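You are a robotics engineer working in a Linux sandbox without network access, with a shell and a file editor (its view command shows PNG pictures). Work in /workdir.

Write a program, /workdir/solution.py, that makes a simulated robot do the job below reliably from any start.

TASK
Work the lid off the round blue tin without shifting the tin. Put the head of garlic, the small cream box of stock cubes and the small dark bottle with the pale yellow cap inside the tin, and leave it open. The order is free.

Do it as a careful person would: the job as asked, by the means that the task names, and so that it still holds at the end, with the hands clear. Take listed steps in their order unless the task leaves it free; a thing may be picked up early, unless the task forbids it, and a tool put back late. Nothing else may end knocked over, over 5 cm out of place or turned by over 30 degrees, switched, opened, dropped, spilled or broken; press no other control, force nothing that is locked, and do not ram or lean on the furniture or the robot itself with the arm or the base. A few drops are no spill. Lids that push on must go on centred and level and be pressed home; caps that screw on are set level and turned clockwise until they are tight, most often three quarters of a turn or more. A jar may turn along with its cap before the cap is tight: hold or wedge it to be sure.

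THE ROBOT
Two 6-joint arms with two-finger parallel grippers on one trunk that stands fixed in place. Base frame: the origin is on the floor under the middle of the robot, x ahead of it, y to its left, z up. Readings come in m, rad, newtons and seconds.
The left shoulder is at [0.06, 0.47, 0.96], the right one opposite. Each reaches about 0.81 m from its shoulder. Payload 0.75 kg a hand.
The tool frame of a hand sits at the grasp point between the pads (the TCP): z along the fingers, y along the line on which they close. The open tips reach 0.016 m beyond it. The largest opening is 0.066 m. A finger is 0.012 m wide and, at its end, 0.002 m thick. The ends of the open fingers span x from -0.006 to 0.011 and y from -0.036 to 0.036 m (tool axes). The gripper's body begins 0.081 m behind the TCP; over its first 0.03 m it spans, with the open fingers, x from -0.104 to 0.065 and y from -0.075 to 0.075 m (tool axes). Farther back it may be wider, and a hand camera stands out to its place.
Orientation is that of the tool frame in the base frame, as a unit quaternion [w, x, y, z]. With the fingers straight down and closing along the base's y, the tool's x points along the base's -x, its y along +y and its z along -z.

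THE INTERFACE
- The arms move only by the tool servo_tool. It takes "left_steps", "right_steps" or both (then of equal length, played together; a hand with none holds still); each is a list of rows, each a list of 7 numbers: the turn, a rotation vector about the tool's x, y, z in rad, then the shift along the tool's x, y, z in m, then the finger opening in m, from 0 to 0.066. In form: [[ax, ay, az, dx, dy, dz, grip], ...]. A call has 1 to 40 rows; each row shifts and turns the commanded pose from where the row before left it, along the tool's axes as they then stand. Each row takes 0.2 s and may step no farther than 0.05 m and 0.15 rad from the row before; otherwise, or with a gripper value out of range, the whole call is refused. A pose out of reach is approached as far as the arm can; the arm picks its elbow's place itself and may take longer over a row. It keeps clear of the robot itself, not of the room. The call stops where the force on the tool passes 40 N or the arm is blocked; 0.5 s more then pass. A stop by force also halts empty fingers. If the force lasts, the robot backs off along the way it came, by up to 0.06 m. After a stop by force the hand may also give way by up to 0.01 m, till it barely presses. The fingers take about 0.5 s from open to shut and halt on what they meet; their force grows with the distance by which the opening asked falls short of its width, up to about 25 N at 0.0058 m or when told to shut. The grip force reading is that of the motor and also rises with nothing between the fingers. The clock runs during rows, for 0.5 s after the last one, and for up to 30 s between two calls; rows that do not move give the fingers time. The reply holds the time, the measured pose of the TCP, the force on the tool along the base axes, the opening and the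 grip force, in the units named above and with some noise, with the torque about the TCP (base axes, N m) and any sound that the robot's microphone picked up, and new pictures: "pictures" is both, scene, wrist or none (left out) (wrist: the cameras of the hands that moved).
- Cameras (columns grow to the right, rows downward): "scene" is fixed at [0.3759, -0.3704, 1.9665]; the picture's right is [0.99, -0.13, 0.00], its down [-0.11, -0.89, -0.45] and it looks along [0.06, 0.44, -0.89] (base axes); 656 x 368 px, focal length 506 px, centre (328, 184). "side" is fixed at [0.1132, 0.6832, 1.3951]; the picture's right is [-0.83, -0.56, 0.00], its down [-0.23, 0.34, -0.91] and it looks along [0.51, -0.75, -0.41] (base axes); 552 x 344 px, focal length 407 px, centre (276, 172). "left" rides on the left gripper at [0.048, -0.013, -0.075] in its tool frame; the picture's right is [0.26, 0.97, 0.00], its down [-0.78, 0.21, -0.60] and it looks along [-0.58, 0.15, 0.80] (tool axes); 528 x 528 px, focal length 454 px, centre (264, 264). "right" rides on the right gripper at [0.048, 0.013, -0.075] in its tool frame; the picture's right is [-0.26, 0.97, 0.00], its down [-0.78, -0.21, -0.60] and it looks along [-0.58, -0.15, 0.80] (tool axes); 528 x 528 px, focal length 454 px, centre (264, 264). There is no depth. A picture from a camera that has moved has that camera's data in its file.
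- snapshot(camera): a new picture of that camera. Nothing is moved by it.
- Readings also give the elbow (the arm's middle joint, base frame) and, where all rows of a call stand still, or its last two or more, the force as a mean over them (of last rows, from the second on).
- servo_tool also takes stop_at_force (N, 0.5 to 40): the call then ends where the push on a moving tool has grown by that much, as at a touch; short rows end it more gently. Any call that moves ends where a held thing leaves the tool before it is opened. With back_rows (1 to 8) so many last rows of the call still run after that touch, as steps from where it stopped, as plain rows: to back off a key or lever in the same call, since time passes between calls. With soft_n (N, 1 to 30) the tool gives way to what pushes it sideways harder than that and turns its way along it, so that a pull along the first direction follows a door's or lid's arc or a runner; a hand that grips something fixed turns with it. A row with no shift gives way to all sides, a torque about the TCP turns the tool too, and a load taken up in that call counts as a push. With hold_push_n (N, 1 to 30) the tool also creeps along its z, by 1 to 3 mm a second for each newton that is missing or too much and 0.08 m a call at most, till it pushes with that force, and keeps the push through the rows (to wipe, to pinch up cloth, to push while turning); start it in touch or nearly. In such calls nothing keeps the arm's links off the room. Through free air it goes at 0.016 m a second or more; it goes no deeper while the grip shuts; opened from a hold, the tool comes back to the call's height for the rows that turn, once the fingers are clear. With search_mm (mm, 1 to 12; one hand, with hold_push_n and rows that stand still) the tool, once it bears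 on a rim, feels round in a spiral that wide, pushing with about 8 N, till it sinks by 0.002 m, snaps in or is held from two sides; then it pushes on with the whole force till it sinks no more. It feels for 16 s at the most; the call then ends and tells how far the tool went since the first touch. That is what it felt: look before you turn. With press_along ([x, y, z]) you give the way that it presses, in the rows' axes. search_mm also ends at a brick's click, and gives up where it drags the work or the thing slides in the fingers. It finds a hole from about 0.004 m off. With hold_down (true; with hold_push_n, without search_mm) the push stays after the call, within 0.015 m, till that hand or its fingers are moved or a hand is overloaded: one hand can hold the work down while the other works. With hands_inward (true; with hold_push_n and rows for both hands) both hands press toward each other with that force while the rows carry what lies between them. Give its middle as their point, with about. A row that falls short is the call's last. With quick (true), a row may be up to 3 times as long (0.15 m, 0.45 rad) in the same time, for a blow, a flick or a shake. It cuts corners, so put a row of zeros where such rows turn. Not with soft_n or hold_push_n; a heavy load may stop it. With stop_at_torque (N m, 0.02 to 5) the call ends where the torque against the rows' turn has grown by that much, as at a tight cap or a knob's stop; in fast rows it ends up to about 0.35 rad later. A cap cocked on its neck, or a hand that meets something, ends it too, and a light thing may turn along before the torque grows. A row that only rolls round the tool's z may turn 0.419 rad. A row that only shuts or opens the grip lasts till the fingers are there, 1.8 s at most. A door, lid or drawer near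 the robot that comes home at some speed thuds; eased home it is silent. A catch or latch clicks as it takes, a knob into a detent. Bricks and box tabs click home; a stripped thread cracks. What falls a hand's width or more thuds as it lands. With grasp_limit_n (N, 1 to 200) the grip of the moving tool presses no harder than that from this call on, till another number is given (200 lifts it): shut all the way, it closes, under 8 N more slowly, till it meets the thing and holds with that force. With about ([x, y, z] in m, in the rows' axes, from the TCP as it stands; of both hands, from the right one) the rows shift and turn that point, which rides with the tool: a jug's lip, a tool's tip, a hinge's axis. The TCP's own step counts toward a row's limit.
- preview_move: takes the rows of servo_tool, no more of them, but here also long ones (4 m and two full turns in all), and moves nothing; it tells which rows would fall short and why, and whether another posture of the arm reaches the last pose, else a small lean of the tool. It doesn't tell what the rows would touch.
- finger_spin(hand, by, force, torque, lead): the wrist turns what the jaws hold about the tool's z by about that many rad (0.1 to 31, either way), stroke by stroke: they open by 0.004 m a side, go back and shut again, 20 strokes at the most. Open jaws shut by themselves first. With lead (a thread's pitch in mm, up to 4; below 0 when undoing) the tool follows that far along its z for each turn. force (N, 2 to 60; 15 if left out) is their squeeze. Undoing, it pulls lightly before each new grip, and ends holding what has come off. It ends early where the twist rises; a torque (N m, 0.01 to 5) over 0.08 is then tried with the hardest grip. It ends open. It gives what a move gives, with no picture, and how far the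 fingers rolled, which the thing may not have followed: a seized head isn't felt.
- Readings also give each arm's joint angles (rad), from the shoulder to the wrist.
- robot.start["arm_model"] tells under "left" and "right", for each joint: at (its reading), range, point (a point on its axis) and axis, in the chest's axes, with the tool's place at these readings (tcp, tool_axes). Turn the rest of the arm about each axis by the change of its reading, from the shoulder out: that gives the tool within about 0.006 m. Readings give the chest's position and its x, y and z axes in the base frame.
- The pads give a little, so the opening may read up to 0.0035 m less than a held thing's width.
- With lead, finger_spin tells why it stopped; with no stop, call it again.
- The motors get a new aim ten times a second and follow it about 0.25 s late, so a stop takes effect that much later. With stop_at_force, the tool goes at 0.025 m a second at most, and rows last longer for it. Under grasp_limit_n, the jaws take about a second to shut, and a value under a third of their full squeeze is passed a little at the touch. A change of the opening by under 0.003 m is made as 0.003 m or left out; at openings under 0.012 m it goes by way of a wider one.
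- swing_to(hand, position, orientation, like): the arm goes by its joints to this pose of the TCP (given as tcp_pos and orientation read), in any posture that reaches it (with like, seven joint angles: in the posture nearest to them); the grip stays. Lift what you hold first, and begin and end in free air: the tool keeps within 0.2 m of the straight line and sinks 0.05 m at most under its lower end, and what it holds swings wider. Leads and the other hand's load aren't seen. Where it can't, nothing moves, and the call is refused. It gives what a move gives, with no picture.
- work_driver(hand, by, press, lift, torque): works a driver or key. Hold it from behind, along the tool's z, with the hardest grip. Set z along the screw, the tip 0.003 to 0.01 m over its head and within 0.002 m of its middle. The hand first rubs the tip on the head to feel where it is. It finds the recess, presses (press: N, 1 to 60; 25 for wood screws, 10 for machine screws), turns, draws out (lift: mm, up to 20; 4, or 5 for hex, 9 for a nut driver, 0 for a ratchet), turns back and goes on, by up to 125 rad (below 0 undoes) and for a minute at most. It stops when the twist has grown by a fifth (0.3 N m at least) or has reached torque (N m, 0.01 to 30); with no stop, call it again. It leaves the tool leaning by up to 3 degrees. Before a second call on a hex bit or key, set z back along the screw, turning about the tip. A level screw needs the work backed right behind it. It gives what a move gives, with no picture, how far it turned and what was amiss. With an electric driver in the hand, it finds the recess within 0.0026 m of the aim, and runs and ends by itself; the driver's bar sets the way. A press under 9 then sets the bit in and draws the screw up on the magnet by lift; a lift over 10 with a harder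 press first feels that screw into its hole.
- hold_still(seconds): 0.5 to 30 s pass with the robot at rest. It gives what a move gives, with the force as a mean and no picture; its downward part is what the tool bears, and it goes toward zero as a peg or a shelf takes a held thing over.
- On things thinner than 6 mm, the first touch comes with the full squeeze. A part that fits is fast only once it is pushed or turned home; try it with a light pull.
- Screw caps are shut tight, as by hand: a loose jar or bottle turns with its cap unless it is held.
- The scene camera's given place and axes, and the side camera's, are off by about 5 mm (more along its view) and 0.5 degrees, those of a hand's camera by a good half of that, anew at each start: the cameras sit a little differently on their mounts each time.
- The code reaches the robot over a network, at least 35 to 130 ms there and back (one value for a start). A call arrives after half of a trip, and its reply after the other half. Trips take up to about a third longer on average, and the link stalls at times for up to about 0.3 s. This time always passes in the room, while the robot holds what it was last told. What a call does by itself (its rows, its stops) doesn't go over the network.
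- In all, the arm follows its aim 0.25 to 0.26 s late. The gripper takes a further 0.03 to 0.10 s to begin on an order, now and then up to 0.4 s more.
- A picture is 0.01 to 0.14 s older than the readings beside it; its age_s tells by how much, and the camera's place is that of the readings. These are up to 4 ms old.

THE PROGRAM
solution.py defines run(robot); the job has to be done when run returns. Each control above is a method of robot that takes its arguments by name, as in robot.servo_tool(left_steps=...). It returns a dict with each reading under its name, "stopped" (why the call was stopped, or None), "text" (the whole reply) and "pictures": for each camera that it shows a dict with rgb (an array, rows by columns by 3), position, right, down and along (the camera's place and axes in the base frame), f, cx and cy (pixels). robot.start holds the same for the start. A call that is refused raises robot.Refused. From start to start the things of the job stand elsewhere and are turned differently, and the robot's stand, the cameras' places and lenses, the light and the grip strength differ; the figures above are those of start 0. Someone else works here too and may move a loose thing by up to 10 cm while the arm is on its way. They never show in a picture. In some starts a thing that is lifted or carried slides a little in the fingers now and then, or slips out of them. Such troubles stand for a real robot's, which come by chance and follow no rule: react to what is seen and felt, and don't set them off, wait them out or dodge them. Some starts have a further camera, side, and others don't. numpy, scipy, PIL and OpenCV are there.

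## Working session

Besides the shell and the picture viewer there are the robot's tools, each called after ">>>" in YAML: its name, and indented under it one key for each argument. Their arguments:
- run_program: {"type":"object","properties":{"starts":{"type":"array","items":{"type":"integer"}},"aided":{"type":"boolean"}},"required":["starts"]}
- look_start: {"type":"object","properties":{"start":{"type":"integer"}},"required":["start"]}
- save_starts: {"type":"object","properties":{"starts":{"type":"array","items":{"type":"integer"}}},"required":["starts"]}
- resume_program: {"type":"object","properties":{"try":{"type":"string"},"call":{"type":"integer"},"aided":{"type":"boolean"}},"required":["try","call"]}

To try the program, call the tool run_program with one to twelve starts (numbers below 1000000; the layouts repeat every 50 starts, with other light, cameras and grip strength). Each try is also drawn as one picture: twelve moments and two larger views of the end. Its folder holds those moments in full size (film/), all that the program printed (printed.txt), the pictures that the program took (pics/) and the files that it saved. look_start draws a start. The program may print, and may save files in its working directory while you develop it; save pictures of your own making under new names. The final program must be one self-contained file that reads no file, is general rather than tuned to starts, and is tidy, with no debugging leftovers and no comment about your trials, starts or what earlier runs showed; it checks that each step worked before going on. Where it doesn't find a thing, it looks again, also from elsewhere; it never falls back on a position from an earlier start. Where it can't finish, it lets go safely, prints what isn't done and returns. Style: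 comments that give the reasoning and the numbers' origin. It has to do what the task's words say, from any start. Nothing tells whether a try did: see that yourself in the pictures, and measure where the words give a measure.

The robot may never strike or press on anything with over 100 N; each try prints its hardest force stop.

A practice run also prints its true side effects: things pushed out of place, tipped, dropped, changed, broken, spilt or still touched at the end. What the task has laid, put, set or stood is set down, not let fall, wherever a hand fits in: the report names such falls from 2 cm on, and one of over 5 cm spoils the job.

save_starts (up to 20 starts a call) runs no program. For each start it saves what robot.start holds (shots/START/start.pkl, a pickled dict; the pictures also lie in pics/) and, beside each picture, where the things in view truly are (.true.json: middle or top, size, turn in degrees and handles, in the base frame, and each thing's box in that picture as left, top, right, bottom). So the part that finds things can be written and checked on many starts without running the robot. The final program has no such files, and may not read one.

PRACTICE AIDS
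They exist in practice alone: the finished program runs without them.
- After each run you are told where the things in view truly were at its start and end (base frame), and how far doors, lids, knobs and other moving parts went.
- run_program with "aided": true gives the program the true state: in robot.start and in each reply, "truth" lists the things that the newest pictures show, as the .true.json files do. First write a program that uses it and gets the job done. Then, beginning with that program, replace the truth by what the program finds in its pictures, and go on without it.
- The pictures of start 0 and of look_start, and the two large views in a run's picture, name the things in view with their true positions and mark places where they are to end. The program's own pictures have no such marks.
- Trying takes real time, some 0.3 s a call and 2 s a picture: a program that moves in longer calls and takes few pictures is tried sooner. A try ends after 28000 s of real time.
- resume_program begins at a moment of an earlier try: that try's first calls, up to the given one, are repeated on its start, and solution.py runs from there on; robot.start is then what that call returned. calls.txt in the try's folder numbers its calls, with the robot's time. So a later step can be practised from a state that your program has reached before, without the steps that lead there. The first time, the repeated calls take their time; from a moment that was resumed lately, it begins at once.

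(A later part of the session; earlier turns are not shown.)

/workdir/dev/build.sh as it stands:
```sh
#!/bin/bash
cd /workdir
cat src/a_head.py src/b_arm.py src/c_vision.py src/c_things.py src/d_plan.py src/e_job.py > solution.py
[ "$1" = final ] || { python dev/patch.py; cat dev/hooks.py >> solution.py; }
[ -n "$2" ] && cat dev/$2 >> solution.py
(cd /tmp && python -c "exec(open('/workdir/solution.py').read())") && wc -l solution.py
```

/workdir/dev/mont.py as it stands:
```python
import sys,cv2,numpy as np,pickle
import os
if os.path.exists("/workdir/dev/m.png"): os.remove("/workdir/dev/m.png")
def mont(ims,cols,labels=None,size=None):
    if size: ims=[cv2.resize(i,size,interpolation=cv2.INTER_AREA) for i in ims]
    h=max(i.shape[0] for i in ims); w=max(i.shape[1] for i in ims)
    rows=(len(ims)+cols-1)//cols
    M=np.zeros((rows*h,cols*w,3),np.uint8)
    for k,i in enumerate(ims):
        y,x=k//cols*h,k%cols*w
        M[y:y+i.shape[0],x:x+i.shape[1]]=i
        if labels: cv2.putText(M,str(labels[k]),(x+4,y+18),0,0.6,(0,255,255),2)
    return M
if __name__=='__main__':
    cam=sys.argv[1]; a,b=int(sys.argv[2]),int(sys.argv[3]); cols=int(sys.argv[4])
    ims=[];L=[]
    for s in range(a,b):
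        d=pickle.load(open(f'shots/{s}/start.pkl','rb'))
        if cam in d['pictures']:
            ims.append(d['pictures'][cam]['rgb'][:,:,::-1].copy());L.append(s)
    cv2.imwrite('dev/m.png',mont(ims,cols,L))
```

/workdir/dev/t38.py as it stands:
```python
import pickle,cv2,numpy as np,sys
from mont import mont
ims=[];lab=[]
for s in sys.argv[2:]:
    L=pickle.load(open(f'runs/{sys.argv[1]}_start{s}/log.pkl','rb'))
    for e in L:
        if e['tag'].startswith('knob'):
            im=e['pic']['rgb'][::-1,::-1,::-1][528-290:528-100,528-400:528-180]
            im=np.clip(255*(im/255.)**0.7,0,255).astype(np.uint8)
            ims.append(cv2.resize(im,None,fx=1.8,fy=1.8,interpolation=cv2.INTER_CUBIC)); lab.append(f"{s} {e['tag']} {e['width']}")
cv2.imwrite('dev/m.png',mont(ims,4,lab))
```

```bash
cd /workdir && cat src/d_plan.py; cat dev/topple.py; cat dev/hooks.py; cat dev/patch.py
```

```text
# ------------------------------------------------------------------------------- the planning

def along(corners, spacing):
    """Points along a line through the corners."""
    corners = np.asarray(corners, float)
    return np.vstack([np.linspace(a, b, int(np.linalg.norm(b - a) / spacing) + 2)[:-1]
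                      for a, b in zip(corners, corners[1:])] + [corners[-1:]])


# The edges of one half of the hand that can come near something, in tool axes: from the
# gripper's given sizes and from its pictures. The finger's are those of shut jaws.
FINGER_EDGES = np.vstack([
    along([[0.009, 0.003, 0.016], [0.019, 0.019, -0.035], [0.028, 0.019, -0.06]], 0.009),
    along([[-0.003, 0.003, 0.016], [-0.019, 0.019, -0.035], [-0.03, 0.019, -0.06]], 0.012),
    along([[0.009, 0.0, 0.016], [0.028, 0.0, -0.058]], 0.009)])
BODY_EDGES = np.vstack([
    along([[0.03, 0.0, -0.075], [0.03, 0.075, -0.075], [-0.03, 0.075, -0.075]], 0.015),
    along([[0.04, 0.025, -0.073], [0.065, 0.025, -0.078], [0.065, 0.008, -0.078]], 0.012),
    along([[0.065, 0.02, -0.095], [0.065, 0.02, -0.14], [0.04, 0.02, -0.22]], 0.025),
    along([[-0.05, 0.03, -0.085], [-0.11, 0.03, -0.095], [-0.11, 0.03, -0.14]], 0.02)])
# A load is carried this far above what it passes, as it may slide by 2 cm in the fingers.
HEADROOM = 0.027
HOPELESS = 40.0


def hand_points(opening):
    half = np.vstack([FINGER_EDGES + [0, opening / 2, 0], BODY_EDGES])
    return np.vstack([half, half * [1, -1, 1]])


class Solid:
    """Something that stands on the counter: a rounded rectangle up to a height. A hollow one
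    is a wall 24 mm thick, so that a hand which cuts through it has points well inside it."""

    def __init__(self, centre, radius, top, half=(0.0, 0.0), heading=0.0, hollow=False):
        self.centre, self.radius, self.top = np.asarray(centre)[:2], radius, top
        self.half, self.heading, self.hollow = half, heading, hollow

    def distance(self, points):
        x, y = points[..., 0] - self.centre[0], points[..., 1] - self.centre[1]
        within = 0.0
        if any(self.half):
            cos, sin, _ = level(self.heading)
            x, y = (np.abs(cos * x + sin * y) - self.half[0],
                    np.abs(cos * y - sin * x) - self.half[1])
            x, y, within = np.maximum(x, 0), np.maximum(y, 0), np.minimum(np.maximum(x, y), 0)
        side, above = np.sqrt(x * x + y * y) + within - self.radius, points[..., 2] - self.top
        if self.hollow:
            side = np.abs(side + 0.012) - 0.012
        return np.where((side > 0) & (above > 0), np.sqrt(side * side + above * above),
                        np.maximum(side, above))


def carried(points, pos, axes):
    """Where points given in tool axes lie, for each of an array of poses."""
    return pos[..., None, :] + points @ np.swapaxes(axes, -1, -2)


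def room(points, solids):
    """The least distance to any solid, for each entry along the first axis."""
    points = points.reshape(len(points), -1, 3)
    return np.min([solid.distance(points).min(axis=1) for solid in solids], axis=0)


def tightness(gap):
    """What a gap costs. Poses are good to about 3 mm, so the cost rises steeply below 1 cm."""
    return (np.exp(np.minimum((0.008 - gap) / 0.004, 12))
            + 0.5 * np.exp(-np.maximum(gap, 0) / 0.02))


def poses_of(way, k):
    return list(zip(way[0][k], way[1][k]))


class Planner:
    """Weighs ways to bring one thing into the tin. A way that would touch something, or that
    leaves the arm's reach, costs more than HOPELESS."""

    def __init__(self, thing, tin, solids, shunned):
        self.thing, self.tin, self.shunned = thing, tin, shunned
        self.outside = solids + [Solid(tin, TIN_RADIUS, RIM)]
        self.inside = [solid for solid in solids if apart(solid.centre, tin) < TIN_RADIUS
                       or solid.top > RIM] + [Solid(tin, TIN_RADIUS + 0.022, RIM, hollow=True)]
        line = np.linspace(thing.pos, tin, 20)
        passed = [solid.top for solid in self.outside if solid.distance(line).min() < 0.07]
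        self.rise = max(passed) + HEADROOM - COUNTER

    def whole_move(self, arms):
        """The pick that is cheapest together with the put that it leads to, or None."""
        picks = []
        for choices in itertools.product(STRETCHES, self.thing.openings, self.thing.depths):
            (stretch, opening, depth), tolls = zip(*choices)
            for arm, tilt in itertools.product(arms, self.thing.tilts):
                picks += self.pick(arm, stretch, tilt, depth, opening, sum(tolls))
        best, limit, tried = None, HOPELESS, set()
        for pick in sorted(picks, key=lambda pick: pick.cost):
            grasp = pick.arm.side, pick.poses[-1][0].round(4).tobytes()
            put = grasp not in tried and self.put(pick.arm, pick.poses[-1], limit - pick.cost)
            tried.add(grasp)
            if put:
                best, limit = pick, pick.cost + put.cost
        return best

    def pick(self, arm, stretch, tilt, depth, opening, toll):
        """The best way down to the thing and up with it for one tilt of the hand, if any."""
        thing, reach = self.thing, Reach(arm, stretch)
        pos, axes, cost = thing.grasps(reach, tilt, depth)
        fine = reach.covers(pos, axes) & reach.covers(pos + 0.012 * UP, axes)
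        if not fine.any():
            return []
        pos, axes, cost = pos[fine, None], axes[fine, None], cost[fine]
        # The way in starts 7.5 cm back, where the camera has the whole thing in view.
        back = axes @ [0.012, 0.0, -0.075] * [[1.0], [0.4], [0.0]] + np.outer([0, 0.008, 0], UP)
        down = reach.pull_in(pos + back, axes)
        over = reach.pull_in(down[0][:, :1] + np.outer([0.05, 0.0], UP), down[1][:, :1])
        up = reach.pull_in(pos + np.outer([0, 0.012, 0.03, 0.06, 0.09, self.rise], UP), axes)
        hand = np.concatenate([carried(hand_points(OPEN), *over),
                               carried(hand_points(opening), *down),
                               carried(hand_points(thing.width), *up)], axis=1)
        load = thing.pos + thing.hull @ about(2, thing.heading).T + (up[0] - pos)[:, 2:, None]
        gap = np.minimum(room(hand, self.outside), hand[..., 2].min(axis=(1, 2)) - COUNTER + 0.004)
        # The jars and the cooker at the back are not known one by one. So no part of the hand
        # should get much farther back than the thing itself.
        behind = np.maximum(hand[..., 0].max(axis=(1, 2)) - thing.pos[0] - 0.03, 0)
        cost = (cost + toll + tightness(gap) + tightness(room(load, self.outside) + 0.008)
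                + thing.crowding * behind + HOPELESS * ~reach.covers(*down).all(axis=1))
        k = np.argmin(cost)
        return [SimpleNamespace(arm=arm, poses=poses_of(down, k), lift=poses_of(up, k)[1:],
                                opening=opening, cost=cost[k])]

    def put(self, arm, grasp, limit=HOPELESS):
        """The best way down into the tin for a hand that shut in the pose grasp; None if it
        costs more than limit."""
        best = None
        for stretch, toll in STRETCHES:
            put = toll < limit and self.put_within(Reach(arm, stretch), grasp, toll, limit)
            if put and put.cost < limit:
                best, limit = put, put.cost
        return best

    def put_within(self, reach, grasp, toll, limit):
        thing, tin = self.thing, self.tin
        middle, body = thing.held(*grasp)
        radius, angle, aside, tip, hover = grid(
            np.arange(0.0, 0.06, 0.011), thing.slot + np.radians(np.arange(-120, 121, 15)),
            thing.asides, range(len(thing.tips)), thing.hovers)
        spot = tin + radius[:, None] * np.c_[np.cos(angle), np.sin(angle), 0 * angle]
        resting = thing.resting(grasp[1])
        facing = np.arctan2(-resting[0, 1], resting[1, 1])
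        tipped = about(1, -np.asarray(thing.tips)) @ about(2, -facing) @ resting
        spot[:, 2] = TIN_FLOOR + hover - (tipped[:, 2] @ (body - middle).T).min(axis=1)[tip]
        # 2 cm already count as a fall, so letting go above the floor gets dear before that.
        cost = (toll + thing.tip_cost * np.abs(thing.tips)[tip] + 0.5 * aside ** 2
                + 150 * hover + 700 * np.maximum(hover - 0.015, 0)
                + thing.slot_cost * apart(spot, tin + 0.05 * level(thing.slot))
                + sum(6 * ramp(apart(spot, place), 0.025, 0.0) for place in self.shunned))
        spot, aside, tip, hover, cost = (v[cost < limit] for v in (spot, aside, tip, hover, cost))
        heading = reach.heading(spot) + aside
        axes = about(2, heading) @ tipped[tip]
        pos = spot - axes @ middle
        keep = np.flatnonzero(reach.covers(pos + 0.015 * UP, axes))
        if not len(keep):
            return None
        # Only the places with most room at the bottom are worth checking all the way down.
        hand = hand_points(thing.release)
        for thinned, count in ((7, 600), (1, 60)):
            first = cost[keep] + sum(
                tightness(room(carried(points[::thinned], pos[keep], axes[keep]), self.inside))
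                for points in (hand, body))
            keep = keep[np.argsort(first)[:count]]
        rises = np.outer([self.rise + COUNTER - TIN_FLOOR, 0.085, 0.06, 0.04, 0.02, 0.0], UP)
        way = reach.lean(pos[keep, None] + rises, axes[keep, None])
        gaps = [room(carried(points, *way), self.inside) for points in (hand, body)]
        cost = (cost[keep] + tightness(gaps[0]) + tightness(gaps[1])
                + HOPELESS * ~reach.covers(*way).all(axis=1))
        k = np.argmin(cost)
        end = type(thing)(at_height(spot[keep[k]], TIN_FLOOR + thing.height),
                          thing.heading + heading[keep[k]] - facing)
        return SimpleNamespace(poses=poses_of(way, k), hover=hover[keep[k]], end=end, cost=cost[k])




# ---- dev: lay the bottle down sideways once, to practise picking it up again
_DONE = []
@_wrap(Job, 'put_in')
def _w(f, s, name, thing, pick, grasp):
    if type(thing) is Bottle and not _DONE:
        _DONE.append(1)
        arm = pick.arm; pos, axes = grasp
        h = level(Reach(arm).heading(thing.pos))
        right = np.cross(h, UP)
        sign = 1.0 if (thing.pos - s.tin) @ right > 0 else -1.0
        if sign < 0 and apart(thing.pos + 0.12 * right, s.tin) > 0.16: sign = 1.0
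        foot = at_height(thing.pos, COUNTER) + sign * 0.019 * right
        way = []
        for a in (0.15, 0.3, 0.45, 0.55):
            R = turn(sign * a * h)
            way.append((foot + R @ (pos - foot) + 0.004 * UP, R @ axes))
        dbg('TOPPLE', sign)
        arm.follow(way, 0.015)
        arm.grip(OPEN)
        p, A = arm.pose()
        arm.follow([(p - 0.04 * A[:, 2] + 0.03 * UP, A), (p - 0.05 * A[:, 2] + 0.08 * UP, axes)])
        raise Trouble("dev: toppled")
    return f(s, name, thing, pick, grasp)


# ======== development hooks (not part of the final program) ========
import pickle as _pk, time as _tm
np.set_printoptions(precision=4, suppress=True, linewidth=220)
LOG = []; TRUTH = {}; _F = open('dbg.txt', 'w'); CLOCK = [0]
def dbg(*a): print(f'[{CLOCK[0]:.0f}]', *a, file=_F, flush=True)
def mm(x): return np.round(np.asarray(x) * 1000, 1)
def _truth(r):
    t = r.get('truth')
    if t is None: return {}
    if isinstance(t, dict): t = t['things']
    t = {o['name']: o for o in t}; TRUTH.update(t); return t
class Spy:
    def __init__(s, robot):
        s._r = robot; s.start = robot.start; s.Refused = robot.Refused; _truth(robot.start); s.reply = robot.start
    def __getattr__(s, n):
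        f = getattr(s._r, n)
        def g(**k):
            r = f(**k); t = _truth(r)
            if 'clock' in r: CLOCK[0] = r['clock']; s.reply = r
            if r.get('stopped'): dbg('STOP', n, r['stopped'])
            if 'heard' in r.get('text', ''): dbg('HEARD', [l for l in r['text'].split('\n') if 'heard' in l])
            if n == 'snapshot':
                import inspect
                LOG.append(dict(cam=k['camera'], pic=r['pictures'][k['camera']], T=t, clock=CLOCK[0], tag='>'.join(f.function for f in inspect.stack(0)[1:7][::-1] if not f.function.startswith('_') and f.function not in ('look', '<lambda>', 'do', 'run', '<module>')),
                                last={a: b for a, b in s.reply.items() if a not in ('pictures', 'truth', 'text', 'arm_model')}))
            return r
        return g
_look = Arm.look
def look(self):
    v = _look(self); LOG[-1].update(offset=self.offset.copy(), shift=self.shift.copy(), eye_error=self.eye_error.copy(), joints=self.joints.copy(), width=self.width); return v
Arm.look = look
_follow = Arm.follow
def follow(self, poses, *a, **k):
    ok = _follow(self, poses, *a, **k); p, R = self.pose()
    if not len(poses): return
    dbg('  go', self.side[0], mm(poses[-1][0]), 'tilt', round(float(np.degrees(np.arccos(-R[2, 2])))), 'err', mm(p - poses[-1][0]), np.round(np.degrees(turn_between(poses[-1][1], R)), 1), 'trim', mm(self.trim[:3]), 'w', self.width)
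    return ok
Arm.follow = follow
_creep = Arm.creep
def creep(self, pose):
    _creep(self, pose); dbg('  cr', self.side[0], mm(pose[0]), 'err', mm(self.pose()[0] - pose[0]))
Arm.creep = creep
TN = dict(zip(KINDS, ('box of stock cubes', 'head of garlic', 'bottle of vanilla essence')))
SH = [np.zeros(3)]
def _tp(name):
    o = TRUTH.get(TN.get(name, name)); return np.array(o['centre'], float) + SH[0] if o else np.full(3, np.nan)
def _wrap(owner, name):
    def deco(w):
        f = getattr(owner, name) if owner else globals()[name]
        def _g(*a, **k): return w(f, *a, **k)
        setattr(owner, name, _g) if owner else globals().__setitem__(name, _g)
    return deco
@_wrap(Job, 'get_ready')
def _w(f, s):
    f(s)
    if 'lid' in TRUTH: SH[0] = (s.tin - TRUTH['lid']['centre']) * [1, 1, 0]
    dbg('READY', mm(s.tin), 'scene err', mm(SH[0]), [(round(a.miss, 2), np.degrees(a.offset).round(1), mm(a.shift)) for a in s.arms])
@_wrap(Job, 'spot_for_lid')
def _w(f, s):
    r = f(s); dbg('SPOT', mm(r - s.tin)); return r
@_wrap(None, 'search')
def _w(f, view, shape, around, radius, *a, **k):
    r = f(view, shape, around, radius, *a, **k)
    n = [n for n in KINDS if shape in KINDS[n]]; t = _tp(n[0] if n else 'lid')
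    dbg('  see', len(LOG) - 1, shape.__name__, radius, [(round(float(x.score), 2), mm(x.pos - t)[:2].tolist()) for x in r[:3]]); return r
@_wrap(None, 'fit_tin')
def _w(f, view, centre):
    r = f(view, centre); dbg('  tin', len(LOG) - 1, round(float(r.quality), 2), mm(r.pos - centre), 'blue', blueness(view, centre).round(2)); return r
@_wrap(Job, 'pick_up')
def _w(f, s, name, thing, pick):
    dbg('PICK', name, pick.arm.side, 'cost', round(pick.cost, 1), 'gap', mm(pick.gap), 'open', mm(pick.opening), 'err', mm(thing.pos - _tp(name)))
    r = f(s, name, thing, pick); dbg('GOT', name, 'err', mm(thing.pos - _tp(name)), 'w', pick.arm.width); return r
@_wrap(Job, 'put_in')
def _w(f, s, name, thing, pick, grasp):
    CUR[:] = name, s
    r = f(s, name, thing, pick, grasp); dbg('PUT', name, mm(r.pos - s.tin)); return r
CUR = []
@_wrap(None, 'set_down')
def _w(f, arm, way, *a):
    if TRUTH and len(way) == 6 and DATA: arm.look(); arm.robot.snapshot(camera='scene'); fit_tin(View(LOG[-1]['pic']), CUR[1].tin)
    r = f(arm, way, *a); z = ''
    if TRUTH and CUR: arm.look(); z = 'foot', mm(TRUTH[TN[CUR[0]]]['foot_top_z'][0] - TIN_FLOOR), 'tilt', TRUTH[TN[CUR[0]]]['tilt']
    dbg('DOWN', mm(r), a, z, 'w', arm.width); return r
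@_wrap(Job, 'look_inside')
def _w(f, s, name, arm, end=None):
    r = f(s, name, arm, end); dbg('INSIDE', name, r and round(float(r.score), 2), 'true-planned', end and mm(_tp(name) - end.pos), 'tilt', TRUTH.get(TN[name], {}).get('tilt')); return r
@_wrap(Arm, 'grip')
def _w(f, s, opening, **k):
    f(s, opening, **k); dbg('  grip', s.side[0], opening, s.width)
MOVES = []
@_wrap(Arm, 'send')
def _w(f, s, rows, **k):
    q0 = s.joints.copy(); r = f(s, rows, **k)
    MOVES.append(dict(side=s.side, ok=r, q0=q0, q=s.joints.copy(), aim=inverse(s.side, *s.aim)[0], way=s.way.copy(), held=s.holds(), n=len(rows), clock=CLOCK[0], grip=not np.any(np.array(rows)[:, :6]))); return r
_print = print
def print(*a, **k):
    if 'file' not in k: dbg('PRINT', *a)
    _print(*a, **k)
DATA = False
_run = run
def run(robot):
    try: _run(Spy(robot))
    finally: _pk.dump(LOG, open('log.pkl', 'wb')); _pk.dump(MOVES, open('moves.pkl', 'wb'))
"""Adds dev-only fields to the source text."""
def patch(s):
    for old, new in (("opening=opening, cost=cost[k])]", "opening=opening, cost=cost[k], gap=gap[k])]"),
                     ("end=end, cost=cost[k])", "end=end, cost=cost[k], gap=min(gaps[0][k], gaps[1][k]), drop=spot[keep[k], 2] - end.pos[2])"),
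                     ("    return pixels_off < 4.0", "    arm.miss = pixels_off\n    return pixels_off < 4.0")):
        assert s.count(old) == 1, old
        s = s.replace(old, new)
    return s
if __name__ == '__main__':
    p = '/workdir/solution.py'; s = patch(open(p).read()); open(p, 'w').write(s)
```

```bash
cd /workdir && dev/build.sh hooks topple.py && python dev/t38.py 030 308 305 300 253 358 355
```

```text
1776 solution.py
```

View /workdir/dev/m.png

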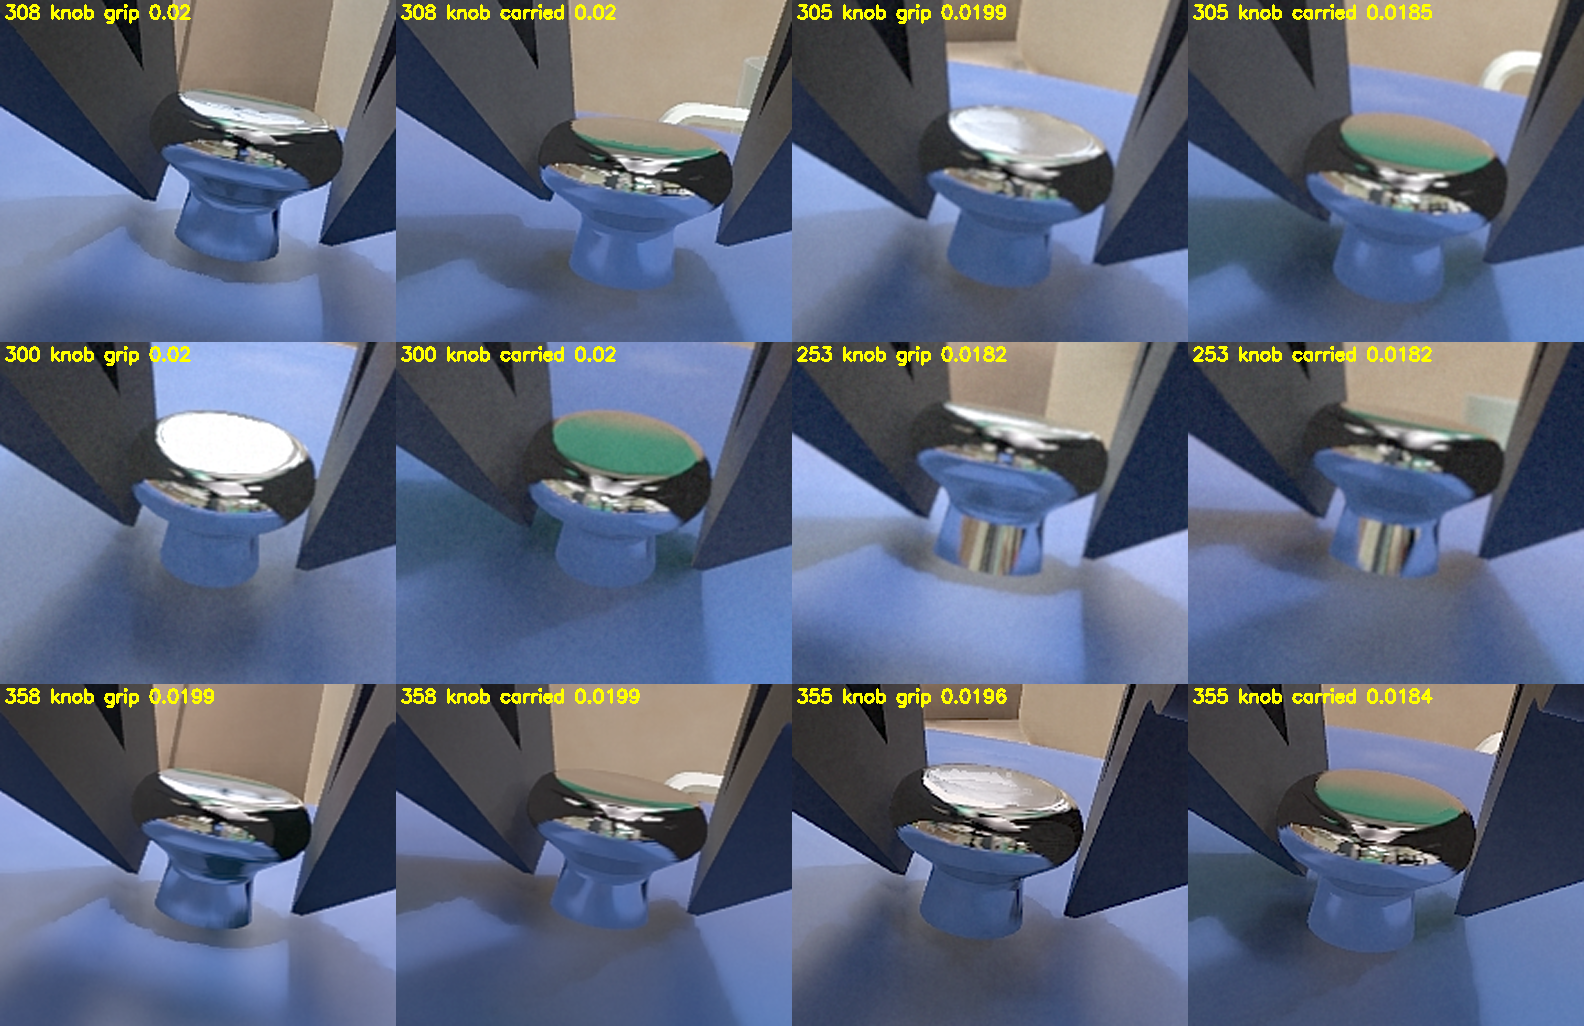

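>>> run_program:
  starts: [258,259,403,406,412]
  aided: true

```text
start 258: the program ran to its end; ended at 261 s after 158 calls; force stops 0; side effects: none; picture: runs/031_start258/film.png
truly, at the start (base frame, m): biscuit tin middle [0.54, -0.02, 0.952], turned -90.0 degrees; bottle of vanilla essence middle [0.724, 0.185, 0.965], turned -46.0 degrees; head of garlic middle [0.517, -0.21, 0.933], turned -176.0 degrees; box of stock cubes middle [0.583, 0.179, 0.935], turned 124.0 degrees; rice cooker lever middle [0.583, -0.412, 0.974], slid to -0.0 (shut 0.0, open 0.016); lid middle [0.54, -0.02, 0.998], turned -90.0 degrees; rice cooker lid middle [0.74, -0.39, 1.135], turned -90.0 degrees
truly, at the end (base frame, m): biscuit tin middle [0.539, -0.016, 0.952], turned -94.0 degrees; bottle of vanilla essence middle [0.573, 0.01, 0.933], turned -134.0 degrees; head of garlic middle [0.507, -0.077, 0.936], turned -161.0 degrees; box of stock cubes middle [0.522, 0.011, 0.939], turned 134.0 degrees; rice cooker lever middle [0.583, -0.412, 0.974], slid to -0.0 (shut 0.0, open 0.016); lid middle [0.604, 0.437, 0.93], turned -56.0 degrees
truly, parts that move: rice cooker lever slides from 0 (shut) to 16 (open) mm: -0 at the start, -0 to -0 on the way, -0 at the end; third counter drawer slides from 0 (shut) to 370 (open) mm: 0 at the start, 0 to 0 on the way, 0 at the end; second counter drawer slides from 0 (shut) to 370 (open) mm: 0 at the start, 0 to 0 on the way, 0 at the end; fourth counter drawer slides from 0 (shut) to 370 (open) mm: 0 at the start, 0 to 0 on the way, 0 at the end
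Trouble with the small bottle: dev: toppled.
Done.

start 259: the program ran to its end; ended at 341 s after 195 calls; force stops 0; side effects: none; picture: runs/031_start259/film.png
truly, at the start (base frame, m): biscuit tin middle [0.44, -0.07, 0.952], turned -90.0 degrees; bottle of vanilla essence middle [0.646, 0.113, 0.965], turned -108.0 degrees; head of garlic middle [0.312, -0.258, 0.933], turned -65.0 degrees; box of stock cubes middle [0.432, 0.25, 0.935], turned 43.0 degrees; lid middle [0.44, -0.07, 0.998], turned -90.0 degrees
truly, at the end (base frame, m): biscuit tin middle [0.442, -0.069, 0.952], turned -90.0 degrees; bottle of vanilla essence middle [0.478, -0.048, 0.933], turned -130.0 degrees; head of garlic middle [0.415, -0.122, 0.937], turned -62.0 degrees; box of stock cubes middle [0.42, -0.046, 0.939], turned -54.0 degrees; rice cooker lever middle [0.483, -0.462, 0.974], slid to -0.0 (shut 0.0, open 0.016); lid middle [0.491, 0.468, 0.93], turned -46.0 degrees; rice cooker lid middle [0.64, -0.44, 1.135], turned -90.0 degrees; rice cooker pot middle [0.64, -0.44, 1.033], turned -90.0 degrees; rice cooker middle [0.634, -0.441, 1.005], turned -82.0 degrees
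truly, parts that move: rice cooker lever slides from 0 (shut) to 16 (open) mm: -0 at the start, -0 to -0 on the way, -0 at the end; third counter drawer slides from 0 (shut) to 370 (open) mm: 0 at the start, 0 to 0 on the way, 0 at the end
Trouble with the box of stock cubes: the left arm stopped: the held thing left the tool.
Trouble with the box of stock cubes: the left arm stopped: the held thing left the tool.
Trouble with the small bottle: dev: toppled.
Done.

start 403: the program ran to its end; ended at 277 s after 168 calls; force stops 0; side effects: none; picture: runs/031_start403/film.png
truly, at the start (base frame, m): biscuit tin middle [0.49, -0.07, 0.952], turned -90.0 degrees; bottle of vanilla essence middle [0.659, 0.102, 0.965], turned 124.0 degrees; head of garlic middle [0.371, -0.268, 0.933], turned -132.0 degrees; box of stock cubes middle [0.587, 0.183, 0.935], turned 137.0 degrees; lid middle [0.49, -0.07, 0.998], turned -90.0 degrees; rice cooker lever middle [0.533, -0.462, 0.974], slid to -0.0 (shut 0.0, open 0.016)
truly, at the end (base frame, m): biscuit tin middle [0.486, -0.068, 0.952], turned -90.0 degrees; bottle of vanilla essence middle [0.506, -0.035, 0.933], turned -138.0 degrees; head of garlic middle [0.465, -0.111, 0.937], turned -107.0 degrees; box of stock cubes middle [0.466, -0.043, 0.939], turned 129.0 degrees; rice cooker lever middle [0.533, -0.462, 0.974], slid to -0.0 (shut 0.0, open 0.016); lid middle [0.554, 0.447, 0.93], turned -61.0 degrees; rice cooker lid middle [0.69, -0.44, 1.135], turned -90.0 degrees
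truly, parts that move: rice cooker lever slides from 0 (shut) to 16 (open) mm: -0 at the start, -0 to -0 on the way, -0 at the end; third counter drawer slides from 0 (shut) to 370 (open) mm: 0 at the start, 0 to 0 on the way, 0 at the end; second counter drawer slides from 0 (shut) to 370 (open) mm: 0 at the start, 0 to 0 on the way, 0 at the end; fourth counter drawer slides from 0 (shut) to 370 (open) mm: 0 at the start, 0 to 0 on the way, 0 at the end
Trouble with the head of garlic: the head of garlic is no longer where it was seen.
Trouble with the small bottle: dev: toppled.
Done.

start 406: the program ran to its end; ended at 280 s after 173 calls; force stops 4, the hardest at 40 N; side effects: none; picture: runs/031_start406/film.png
truly, at the start (base frame, m): biscuit tin middle [0.44, -0.07, 0.952], turned -90.0 degrees; bottle of vanilla essence middle [0.618, 0.073, 0.965], turned 58.0 degrees; head of garlic middle [0.394, -0.297, 0.933], turned 177.0 degrees; box of stock cubes middle [0.368, 0.167, 0.935], turned 32.0 degrees; lid middle [0.44, -0.07, 0.998], turned -90.0 degrees; rice cooker lever middle [0.483, -0.462, 0.974], slid to -0.0 (shut 0.0, open 0.016); rice cooker lid middle [0.64, -0.44, 1.135], turned -90.0 degrees
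truly, at the end (base frame, m): biscuit tin middle [0.441, -0.069, 0.952], turned -90.0 degrees; bottle of vanilla essence middle [0.478, -0.048, 0.933], turned 39.0 degrees; head of garlic middle [0.403, -0.109, 0.937], turned 167.0 degrees; box of stock cubes middle [0.419, -0.044, 0.939], turned -53.0 degrees; rice cooker lever middle [0.483, -0.462, 0.974], slid to -0.0 (shut 0.0, open 0.016); lid middle [0.504, 0.386, 0.93], turned -46.0 degrees; rice cooker lid middle [0.64, -0.44, 1.135], turned -90.0 degrees; rice cooker pot middle [0.64, -0.44, 1.033], turned -90.0 degrees; rice cooker middle [0.634, -0.441, 1.005], turned -82.0 degrees
truly, parts that move: rice cooker lever slides from 0 (shut) to 16 (open) mm: -0 at the start, -0 to -0 on the way, -0 at the end; second counter drawer slides from 0 (shut) to 370 (open) mm: 0 at the start, 0 to 0 on the way, 0 at the end; third counter drawer slides from 0 (shut) to 370 (open) mm: 0 at the start, 0 to 0 on the way, 0 at the end
Trouble with the small bottle: dev: toppled.
Done.

start 412: the program ran to its end; ended at 294 s after 170 calls; force stops 0; side effects: none; picture: runs/031_start412/film.png
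truly, at the start (base frame, m): biscuit tin middle [0.49, -0.02, 0.952], turned -90.0 degrees; bottle of vanilla essence middle [0.635, 0.167, 0.965], turned -96.0 degrees; head of garlic middle [0.407, -0.273, 0.933], turned 102.0 degrees; box of stock cubes middle [0.512, 0.271, 0.935], turned -152.0 degrees; rice cooker lever middle [0.533, -0.412, 0.974], slid to -0.0 (shut 0.0, open 0.016); rice cooker lid middle [0.69, -0.39, 1.135], turned -90.0 degrees; rice cooker pot middle [0.69, -0.39, 1.033], turned -90.0 degrees; rice cooker middle [0.684, -0.391, 1.005], turned -82.0 degrees
truly, at the end (base frame, m): biscuit tin middle [0.491, -0.021, 0.952], turned -89.0 degrees; bottle of vanilla essence middle [0.519, 0.006, 0.933], turned 44.0 degrees; head of garlic middle [0.47, -0.06, 0.937], turned 121.0 degrees; box of stock cubes middle [0.47, 0.005, 0.939], turned 133.0 degrees; lid middle [0.478, 0.523, 0.93], turned -35.0 degrees; rice cooker lever middle [0.533, -0.412, 0.974], slid to -0.0 (shut 0.0, open 0.016); rice cooker lid middle [0.69, -0.39, 1.135], turned -90.0 degrees
truly, parts that move: rice cooker lever slides from 0 (shut) to 16 (open) mm: -0 at the start, -0 to -0 on the way, -0 at the end; second counter drawer slides from 0 (shut) to 370 (open) mm: 0 at the start, 0 to 0 on the way, 0 at the end; third counter drawer slides from 0 (shut) to 370 (open) mm: 0 at the start, 0 to 0 on the way, 0 at the end
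Trouble with the small bottle: dev: toppled.
Trouble with the small bottle: the left arm stopped: the held thing left the tool.
Done.
```

```bash
cd /workdir && cp -r src dev/old/src_031 && dev/build.sh final && grep -c "" solution.py && grep -n "open(\|pickle\|truth" solution.py; grep -h "STOP\|DOWN\|PRINT" runs/031_start406/dbg.txt
```

```text
1645 solution.py
1645
[72] DOWN 4.1 ()  w 0.0204
[135] DOWN 0.9 (0.0,) ('foot', np.float64(6.0), 'tilt', 4) w 0.0292
[183] DOWN -2.8 (0.003,) ('foot', np.float64(-10.0), 'tilt', 23) w 0.0437
[214] PRINT Trouble with the small bottle: dev: toppled.
[262] STOP servo_tool stopped in row 2 (left hand): the force on the tool passed its limit at 40 N (the readings are from after the stop); the commanded pose is now the measured one
[266] STOP servo_tool stopped in row 2 (left hand): the force on the tool passed its limit at 40 N (the readings are from after the stop); the commanded pose is now the measured one
[267] DOWN 5.8 (0.0,) ('foot', np.float64(18.0), 'tilt', 73) w 0.0359
[271] STOP servo_tool stopped in row 7 (left hand): the force on the tool passed its limit at 40 N (the readings are from after the stop); the commanded pose is now the measured one
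[272] STOP servo_tool stopped in row 4 (left hand): the force on the tool passed its limit at 40 N (the readings are from after the stop); the commanded pose is now the measured one
[280] PRINT Done.
```

>>> run_program:
  starts: [20,21,22,23,24,25,26,27,28,29]
  aided: false

```text
start 20: the program ran to its end; ended at 217 s after 146 calls; force stops 0; side effects: none; picture: runs/032_start20/film.png
truly, at the start (base frame, m): biscuit tin middle [0.44, -0.02, 0.952], turned -90.0 degrees; bottle of vanilla essence middle [0.614, 0.13, 0.965], turned 176.0 degrees; head of garlic middle [0.359, -0.314, 0.933], turned -19.0 degrees; box of stock cubes middle [0.308, 0.142, 0.935], turned -13.0 degrees; lid middle [0.44, -0.02, 0.998], turned -90.0 degrees; rice cooker lever middle [0.483, -0.412, 0.974], slid to -0.0 (shut 0.0, open 0.016)
truly, at the end (base frame, m): biscuit tin middle [0.442, -0.021, 0.952], turned -90.0 degrees; bottle of vanilla essence middle [0.499, -0.024, 0.969], turned 160.0 degrees; head of garlic middle [0.419, -0.061, 0.937], turned -12.0 degrees; box of stock cubes middle [0.428, 0.004, 0.939], turned -63.0 degrees; rice cooker lever middle [0.483, -0.412, 0.974], slid to -0.0 (shut 0.0, open 0.016); lid middle [0.503, 0.344, 0.929], turned -55.0 degrees; rice cooker lid middle [0.64, -0.39, 1.135], turned -90.0 degrees; rice cooker pot middle [0.64, -0.39, 1.033], turned -90.0 degrees; rice cooker middle [0.634, -0.391, 1.005], turned -82.0 degrees
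truly, parts that move: rice cooker lever slides from 0 (shut) to 16 (open) mm: -0 at the start, -0 to -0 on the way, -0 at the end; third counter drawer slides from 0 (shut) to 370 (open) mm: 0 at the start, 0 to 0 on the way, 0 at the end; second counter drawer slides from 0 (shut) to 370 (open) mm: 0 at the start, 0 to 0 on the way, 0 at the end; fourth counter drawer slides from 0 (shut) to 370 (open) mm: 0 at the start, 0 to 0 on the way, 0 at the end
Done.

start 21: the program ran to its end; ended at 237 s after 149 calls; force stops 1, the hardest at 40 N; side effects: head of garlic was let fall 3 cm into its place; picture: runs/032_start21/film.png
truly, at the start (base frame, m): biscuit tin middle [0.54, 0.08, 0.952], turned -90.0 degrees; bottle of vanilla essence middle [0.779, 0.262, 0.965], turned -167.0 degrees; head of garlic middle [0.48, -0.198, 0.933], turned -20.0 degrees; box of stock cubes middle [0.483, 0.301, 0.935], turned -155.0 degrees; lid middle [0.54, 0.08, 0.998], turned -90.0 degrees; rice cooker lever middle [0.583, -0.312, 0.974], slid to -0.0 (shut 0.0, open 0.016)
truly, at the end (base frame, m): biscuit tin middle [0.539, 0.081, 0.952], turned -91.0 degrees; bottle of vanilla essence middle [0.593, 0.069, 0.969], turned -164.0 degrees; head of garlic middle [0.508, 0.037, 0.937], turned 10.0 degrees; box of stock cubes middle [0.527, 0.108, 0.939], turned 120.0 degrees; lid middle [0.592, 0.547, 0.93], turned -44.0 degrees; rice cooker lever middle [0.583, -0.312, 0.974], slid to -0.0 (shut 0.0, open 0.016)
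truly, parts that move: rice cooker lever slides from 0 (shut) to 16 (open) mm: -0 at the start, -0 to -0 on the way, -0 at the end; third counter drawer slides from 0 (shut) to 370 (open) mm: 0 at the start, 0 to 0 on the way, 0 at the end; fourth counter drawer slides from 0 (shut) to 370 (open) mm: 0 at the start, 0 to 0 on the way, 0 at the end
Done.

start 22: the program ran to its end; ended at 232 s after 148 calls; force stops 0; side effects: none; picture: runs/032_start22/film.png
truly, at the start (base frame, m): biscuit tin middle [0.44, -0.02, 0.952], turned -90.0 degrees; bottle of vanilla essence middle [0.614, 0.163, 0.965], turned -91.0 degrees; head of garlic middle [0.322, -0.23, 0.933], turned -169.0 degrees; box of stock cubes middle [0.38, 0.25, 0.935], turned 33.0 degrees; lid middle [0.44, -0.02, 0.998], turned -90.0 degrees; rice cooker lever middle [0.483, -0.412, 0.974], slid to -0.0 (shut 0.0, open 0.016)
truly, at the end (base frame, m): biscuit tin middle [0.442, -0.021, 0.952], turned -89.0 degrees; bottle of vanilla essence middle [0.493, -0.021, 0.969], turned -110.0 degrees; head of garlic middle [0.419, -0.061, 0.937], turned -162.0 degrees; box of stock cubes middle [0.428, 0.008, 0.939], turned -62.0 degrees; rice cooker lever middle [0.483, -0.412, 0.974], slid to -0.0 (shut 0.0, open 0.016); lid middle [0.505, 0.478, 0.93], turned -37.0 degrees; rice cooker lid middle [0.64, -0.39, 1.135], turned -90.0 degrees; rice cooker pot middle [0.64, -0.39, 1.033], turned -90.0 degrees; rice cooker middle [0.634, -0.391, 1.005], turned -82.0 degrees
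truly, parts that move: rice cooker lever slides from 0 (shut) to 16 (open) mm: -0 at the start, -0 to -0 on the way, -0 at the end; third counter drawer slides from 0 (shut) to 370 (open) mm: 0 at the start, 0 to 0 on the way, 0 at the end; second counter drawer slides from 0 (shut) to 370 (open) mm: 0 at the start, 0 to 0 on the way, 0 at the end
Done.

start 23: the program ran to its end; ended at 234 s after 151 calls; force stops 0; side effects: none; picture: runs/032_start23/film.png
truly, at the start (base frame, m): biscuit tin middle [0.44, -0.02, 0.952], turned -90.0 degrees; bottle of vanilla essence middle [0.638, 0.112, 0.965], turned 166.0 degrees; head of garlic middle [0.394, -0.282, 0.933], turned 14.0 degrees; box of stock cubes middle [0.32, 0.154, 0.935], turned -161.0 degrees; lid middle [0.44, -0.02, 0.998], turned -90.0 degrees; rice cooker lever middle [0.483, -0.412, 0.974], slid to -0.0 (shut 0.0, open 0.016)
truly, at the end (base frame, m): biscuit tin middle [0.441, -0.018, 0.952], turned -90.0 degrees; bottle of vanilla essence middle [0.498, -0.02, 0.969], turned 171.0 degrees; head of garlic middle [0.413, -0.061, 0.937], turned 30.0 degrees; box of stock cubes middle [0.428, 0.011, 0.939], turned 118.0 degrees; rice cooker lever middle [0.483, -0.412, 0.974], slid to -0.0 (shut 0.0, open 0.016); lid middle [0.498, 0.352, 0.929], turned -59.0 degrees; rice cooker lid middle [0.64, -0.39, 1.135], turned -90.0 degrees; rice cooker pot middle [0.64, -0.39, 1.033], turned -90.0 degrees; rice cooker middle [0.634, -0.391, 1.005], turned -82.0 degrees
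truly, parts that move: rice cooker lever slides from 0 (shut) to 16 (open) mm: -0 at the start, -0 to -0 on the way, -0 at the end; third counter drawer slides from 0 (shut) to 370 (open) mm: 0 at the start, 0 to 0 on the way, 0 at the end; second counter drawer slides from 0 (shut) to 370 (open) mm: 0 at the start, 0 to 0 on the way, 0 at the end
Done.

start 24: the program ran to its end; ended at 224 s after 147 calls; force stops 0; side effects: none; picture: runs/032_start24/film.png
truly, at the start (base frame, m): biscuit tin middle [0.44, -0.07, 0.952], turned -90.0 degrees; bottle of vanilla essence middle [0.588, -0.01, 0.965], turned -69.0 degrees; head of garlic middle [0.348, -0.34, 0.933], turned 62.0 degrees; box of stock cubes middle [0.352, 0.191, 0.935], turned 69.0 degrees; lid middle [0.44, -0.07, 0.998], turned -90.0 degrees; rice cooker lever middle [0.483, -0.462, 0.974], slid to -0.0 (shut 0.0, open 0.016)
truly, at the end (base frame, m): biscuit tin middle [0.44, -0.07, 0.952], turned -90.0 degrees; bottle of vanilla essence middle [0.497, -0.066, 0.969], turned -78.0 degrees; head of garlic middle [0.409, -0.115, 0.937], turned 56.0 degrees; box of stock cubes middle [0.419, -0.043, 0.939], turned 125.0 degrees; rice cooker lever middle [0.483, -0.462, 0.974], slid to -0.0 (shut 0.0, open 0.016); lid middle [0.502, 0.408, 0.93], turned -52.0 degrees; rice cooker lid middle [0.64, -0.44, 1.135], turned -90.0 degrees; rice cooker pot middle [0.64, -0.44, 1.033], turned -90.0 degrees; rice cooker middle [0.634, -0.441, 1.005], turned -82.0 degrees
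truly, parts that move: rice cooker lever slides from 0 (shut) to 16 (open) mm: -0 at the start, -0 to -0 on the way, -0 at the end; third counter drawer slides from 0 (shut) to 370 (open) mm: 0 at the start, 0 to 0 on the way, 0 at the end; second counter drawer slides from 0 (shut) to 370 (open) mm: 0 at the start, 0 to 0 on the way, 0 at the end; fourth counter drawer slides from 0 (shut) to 370 (open) mm: 0 at the start, 0 to 0 on the way, 0 at the end
Done.

start 25: the program ran to its end; ended at 221 s after 148 calls; force stops 0; side effects: none; picture: runs/032_start25/film.png
truly, at the start (base frame, m): biscuit tin middle [0.44, 0.08, 0.952], turned -90.0 degrees; bottle of vanilla essence middle [0.604, 0.146, 0.965], turned -122.0 degrees; head of garlic middle [0.391, -0.201, 0.933], turned -113.0 degrees; box of stock cubes middle [0.396, 0.283, 0.935], turned -130.0 degrees; lid middle [0.44, 0.08, 0.998], turned -90.0 degrees; rice cooker lever middle [0.483, -0.312, 0.974], slid to -0.0 (shut 0.0, open 0.016); rice cooker lid middle [0.64, -0.29, 1.135], turned -90.0 degrees; rice cooker pot middle [0.64, -0.29, 1.033], turned -90.0 degrees; rice cooker middle [0.634, -0.291, 1.005], turned -82.0 degrees
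truly, at the end (base frame, m): biscuit tin middle [0.44, 0.08, 0.952], turned -90.0 degrees; bottle of vanilla essence middle [0.496, 0.096, 0.969], turned -122.0 degrees; head of garlic middle [0.453, 0.04, 0.937], turned -131.0 degrees; box of stock cubes middle [0.421, 0.121, 0.939], turned 112.0 degrees; lid middle [0.506, 0.54, 0.93], turned -34.0 degrees; rice cooker lever middle [0.483, -0.312, 0.974], slid to -0.0 (shut 0.0, open 0.016); rice cooker lid middle [0.64, -0.29, 1.135], turned -90.0 degrees
truly, parts that move: rice cooker lever slides from 0 (shut) to 16 (open) mm: -0 at the start, -0 to -0 on the way, -0 at the end; third counter drawer slides from 0 (shut) to 370 (open) mm: 0 at the start, 0 to 0 on the way, 0 at the end; fourth counter drawer slides from 0 (shut) to 370 (open) mm: 0 at the start, 0 to 0 on the way, 0 at the end
Done.

start 26: the program ran to its end; ended at 230 s after 148 calls; force stops 0; side effects: none; picture: runs/032_start26/film.png
truly, at the start (base frame, m): biscuit tin middle [0.44, -0.02, 0.952], turned -90.0 degrees; bottle of vanilla essence middle [0.633, 0.106, 0.965], turned -6.0 degrees; head of garlic middle [0.418, -0.188, 0.933], turned -153.0 degrees; box of stock cubes middle [0.368, 0.252, 0.935], turned 61.0 degrees; rice cooker lever middle [0.483, -0.412, 0.974], slid to -0.0 (shut 0.0, open 0.016); lid middle [0.44, -0.02, 0.998], turned -90.0 degrees; rice cooker lid middle [0.64, -0.39, 1.135], turned -90.0 degrees; rice cooker pot middle [0.64, -0.39, 1.033], turned -90.0 degrees; rice cooker middle [0.634, -0.391, 1.005], turned -82.0 degrees
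truly, at the end (base frame, m): biscuit tin middle [0.439, -0.02, 0.952], turned -90.0 degrees; bottle of vanilla essence middle [0.495, -0.023, 0.969], turned -14.0 degrees; head of garlic middle [0.412, -0.058, 0.937], turned -136.0 degrees; box of stock cubes middle [0.426, 0.01, 0.939], turned -64.0 degrees; rice cooker lever middle [0.483, -0.412, 0.974], slid to -0.0 (shut 0.0, open 0.016); lid middle [0.508, 0.475, 0.93], turned -36.0 degrees; rice cooker lid middle [0.64, -0.39, 1.135], turned -90.0 degrees; rice cooker pot middle [0.64, -0.39, 1.033], turned -90.0 degrees; rice cooker middle [0.634, -0.391, 1.005], turned -82.0 degrees
truly, parts that move: rice cooker lever slides from 0 (shut) to 16 (open) mm: -0 at the start, -0 to -0 on the way, -0 at the end; third counter drawer slides from 0 (shut) to 370 (open) mm: 0 at the start, 0 to 0 on the way, 0 at the end; second counter drawer slides from 0 (shut) to 370 (open) mm: 0 at the start, 0 to 0 on the way, 0 at the end; fourth counter drawer slides from 0 (shut) to 370 (open) mm: 0 at the start, 0 to 0 on the way, 0 at the end
Done.

start 27: the program ran to its end; ended at 297 s after 166 calls; force stops 0; side effects: none; picture: runs/032_start27/film.png
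truly, at the start (base frame, m): biscuit tin middle [0.44, -0.02, 0.952], turned -90.0 degrees; bottle of vanilla essence middle [0.621, 0.1, 0.965], turned 168.0 degrees; head of garlic middle [0.302, -0.171, 0.933], turned 129.0 degrees; box of stock cubes middle [0.322, 0.152, 0.935], turned 108.0 degrees; lid middle [0.44, -0.02, 0.998], turned -90.0 degrees; rice cooker lever middle [0.483, -0.412, 0.974], slid to -0.0 (shut 0.0, open 0.016)
truly, at the end (base frame, m): biscuit tin middle [0.441, -0.019, 0.952], turned -90.0 degrees; bottle of vanilla essence middle [0.491, -0.023, 0.969], turned 170.0 degrees; head of garlic middle [0.418, -0.059, 0.937], turned 144.0 degrees; box of stock cubes middle [0.427, 0.008, 0.939], turned 117.0 degrees; rice cooker lever middle [0.483, -0.412, 0.974], slid to -0.0 (shut 0.0, open 0.016); lid middle [0.5, 0.346, 0.929], turned -55.0 degrees; rice cooker lid middle [0.64, -0.39, 1.135], turned -90.0 degrees; rice cooker pot middle [0.64, -0.39, 1.033], turned -90.0 degrees; rice cooker middle [0.634, -0.391, 1.005], turned -82.0 degrees
truly, parts that move: rice cooker lever slides from 0 (shut) to 16 (open) mm: -0 at the start, -0 to -0 on the way, -0 at the end; second counter drawer slides from 0 (shut) to 370 (open) mm: 0 at the start, 0 to 0 on the way, 0 at the end; third counter drawer slides from 0 (shut) to 370 (open) mm: 0 at the start, 0 to 0 on the way, 0 at the end
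Trouble with the box of stock cubes: the box of stock cubes is no longer where it was seen.
Trouble with the box of stock cubes: the left arm stopped: the held thing left the tool.
Done.

start 28: the program ran to its end; ended at 244 s after 153 calls; force stops 0; side effects: none; picture: runs/032_start28/film.png
truly, at the start (base frame, m): biscuit tin middle [0.44, 0.08, 0.952], turned -90.0 degrees; bottle of vanilla essence middle [0.608, 0.287, 0.965], turned -24.0 degrees; head of garlic middle [0.427, -0.104, 0.933], turned -88.0 degrees; box of stock cubes middle [0.326, 0.371, 0.935], turned -43.0 degrees; lid middle [0.44, 0.08, 0.998], turned -90.0 degrees; rice cooker lever middle [0.483, -0.312, 0.974], slid to -0.0 (shut 0.0, open 0.016); rice cooker lid middle [0.64, -0.29, 1.135], turned -90.0 degrees; rice cooker pot middle [0.64, -0.29, 1.033], turned -90.0 degrees; rice cooker middle [0.634, -0.291, 1.005], turned -82.0 degrees
truly, at the end (base frame, m): biscuit tin middle [0.44, 0.081, 0.952], turned -90.0 degrees; bottle of vanilla essence middle [0.479, 0.118, 0.969], turned -51.0 degrees; head of garlic middle [0.448, 0.069, 0.937], turned -150.0 degrees; box of stock cubes middle [0.42, 0.121, 0.939], turned -67.0 degrees; lid middle [0.504, 0.535, 0.93], turned -35.0 degrees; rice cooker lever middle [0.483, -0.312, 0.974], slid to -0.0 (shut 0.0, open 0.016); rice cooker lid middle [0.64, -0.29, 1.135], turned -90.0 degrees
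truly, parts that move: rice cooker lever slides from 0 (shut) to 16 (open) mm: -0 at the start, -0 to -0 on the way, -0 at the end; second counter drawer slides from 0 (shut) to 370 (open) mm: 0 at the start, 0 to 0 on the way, 0 at the end
Done.

start 29: the program ran to its end; ended at 222 s after 147 calls; force stops 0; side effects: none; picture: runs/032_start29/film.png
truly, at the start (base frame, m): biscuit tin middle [0.49, 0.03, 0.952], turned -90.0 degrees; bottle of vanilla essence middle [0.65, 0.074, 0.965], turned -81.0 degrees; head of garlic middle [0.381, -0.207, 0.933], turned 74.0 degrees; box of stock cubes middle [0.486, 0.236, 0.935], turned 2.0 degrees; lid middle [0.49, 0.03, 0.998], turned -90.0 degrees; rice cooker lever middle [0.533, -0.362, 0.974], slid to -0.0 (shut 0.0, open 0.016)
truly, at the end (base frame, m): biscuit tin middle [0.489, 0.03, 0.952], turned -90.0 degrees; bottle of vanilla essence middle [0.541, 0.059, 0.969], turned -93.0 degrees; head of garlic middle [0.527, -0.007, 0.937], turned 78.0 degrees; box of stock cubes middle [0.48, 0.049, 0.939], turned -45.0 degrees; rice cooker lever middle [0.533, -0.362, 0.974], slid to -0.0 (shut 0.0, open 0.016); lid middle [0.553, 0.466, 0.93], turned -45.0 degrees
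truly, parts that move: rice cooker lever slides from 0 (shut) to 16 (open) mm: -0 at the start, -0 to -0 on the way, -0 at the end; third counter drawer slides from 0 (shut) to 370 (open) mm: 0 at the start, 0 to 0 on the way, 0 at the end; fourth counter drawer slides from 0 (shut) to 370 (open) mm: 0 at the start, 0 to 0 on the way, 0 at the end
Done.
```

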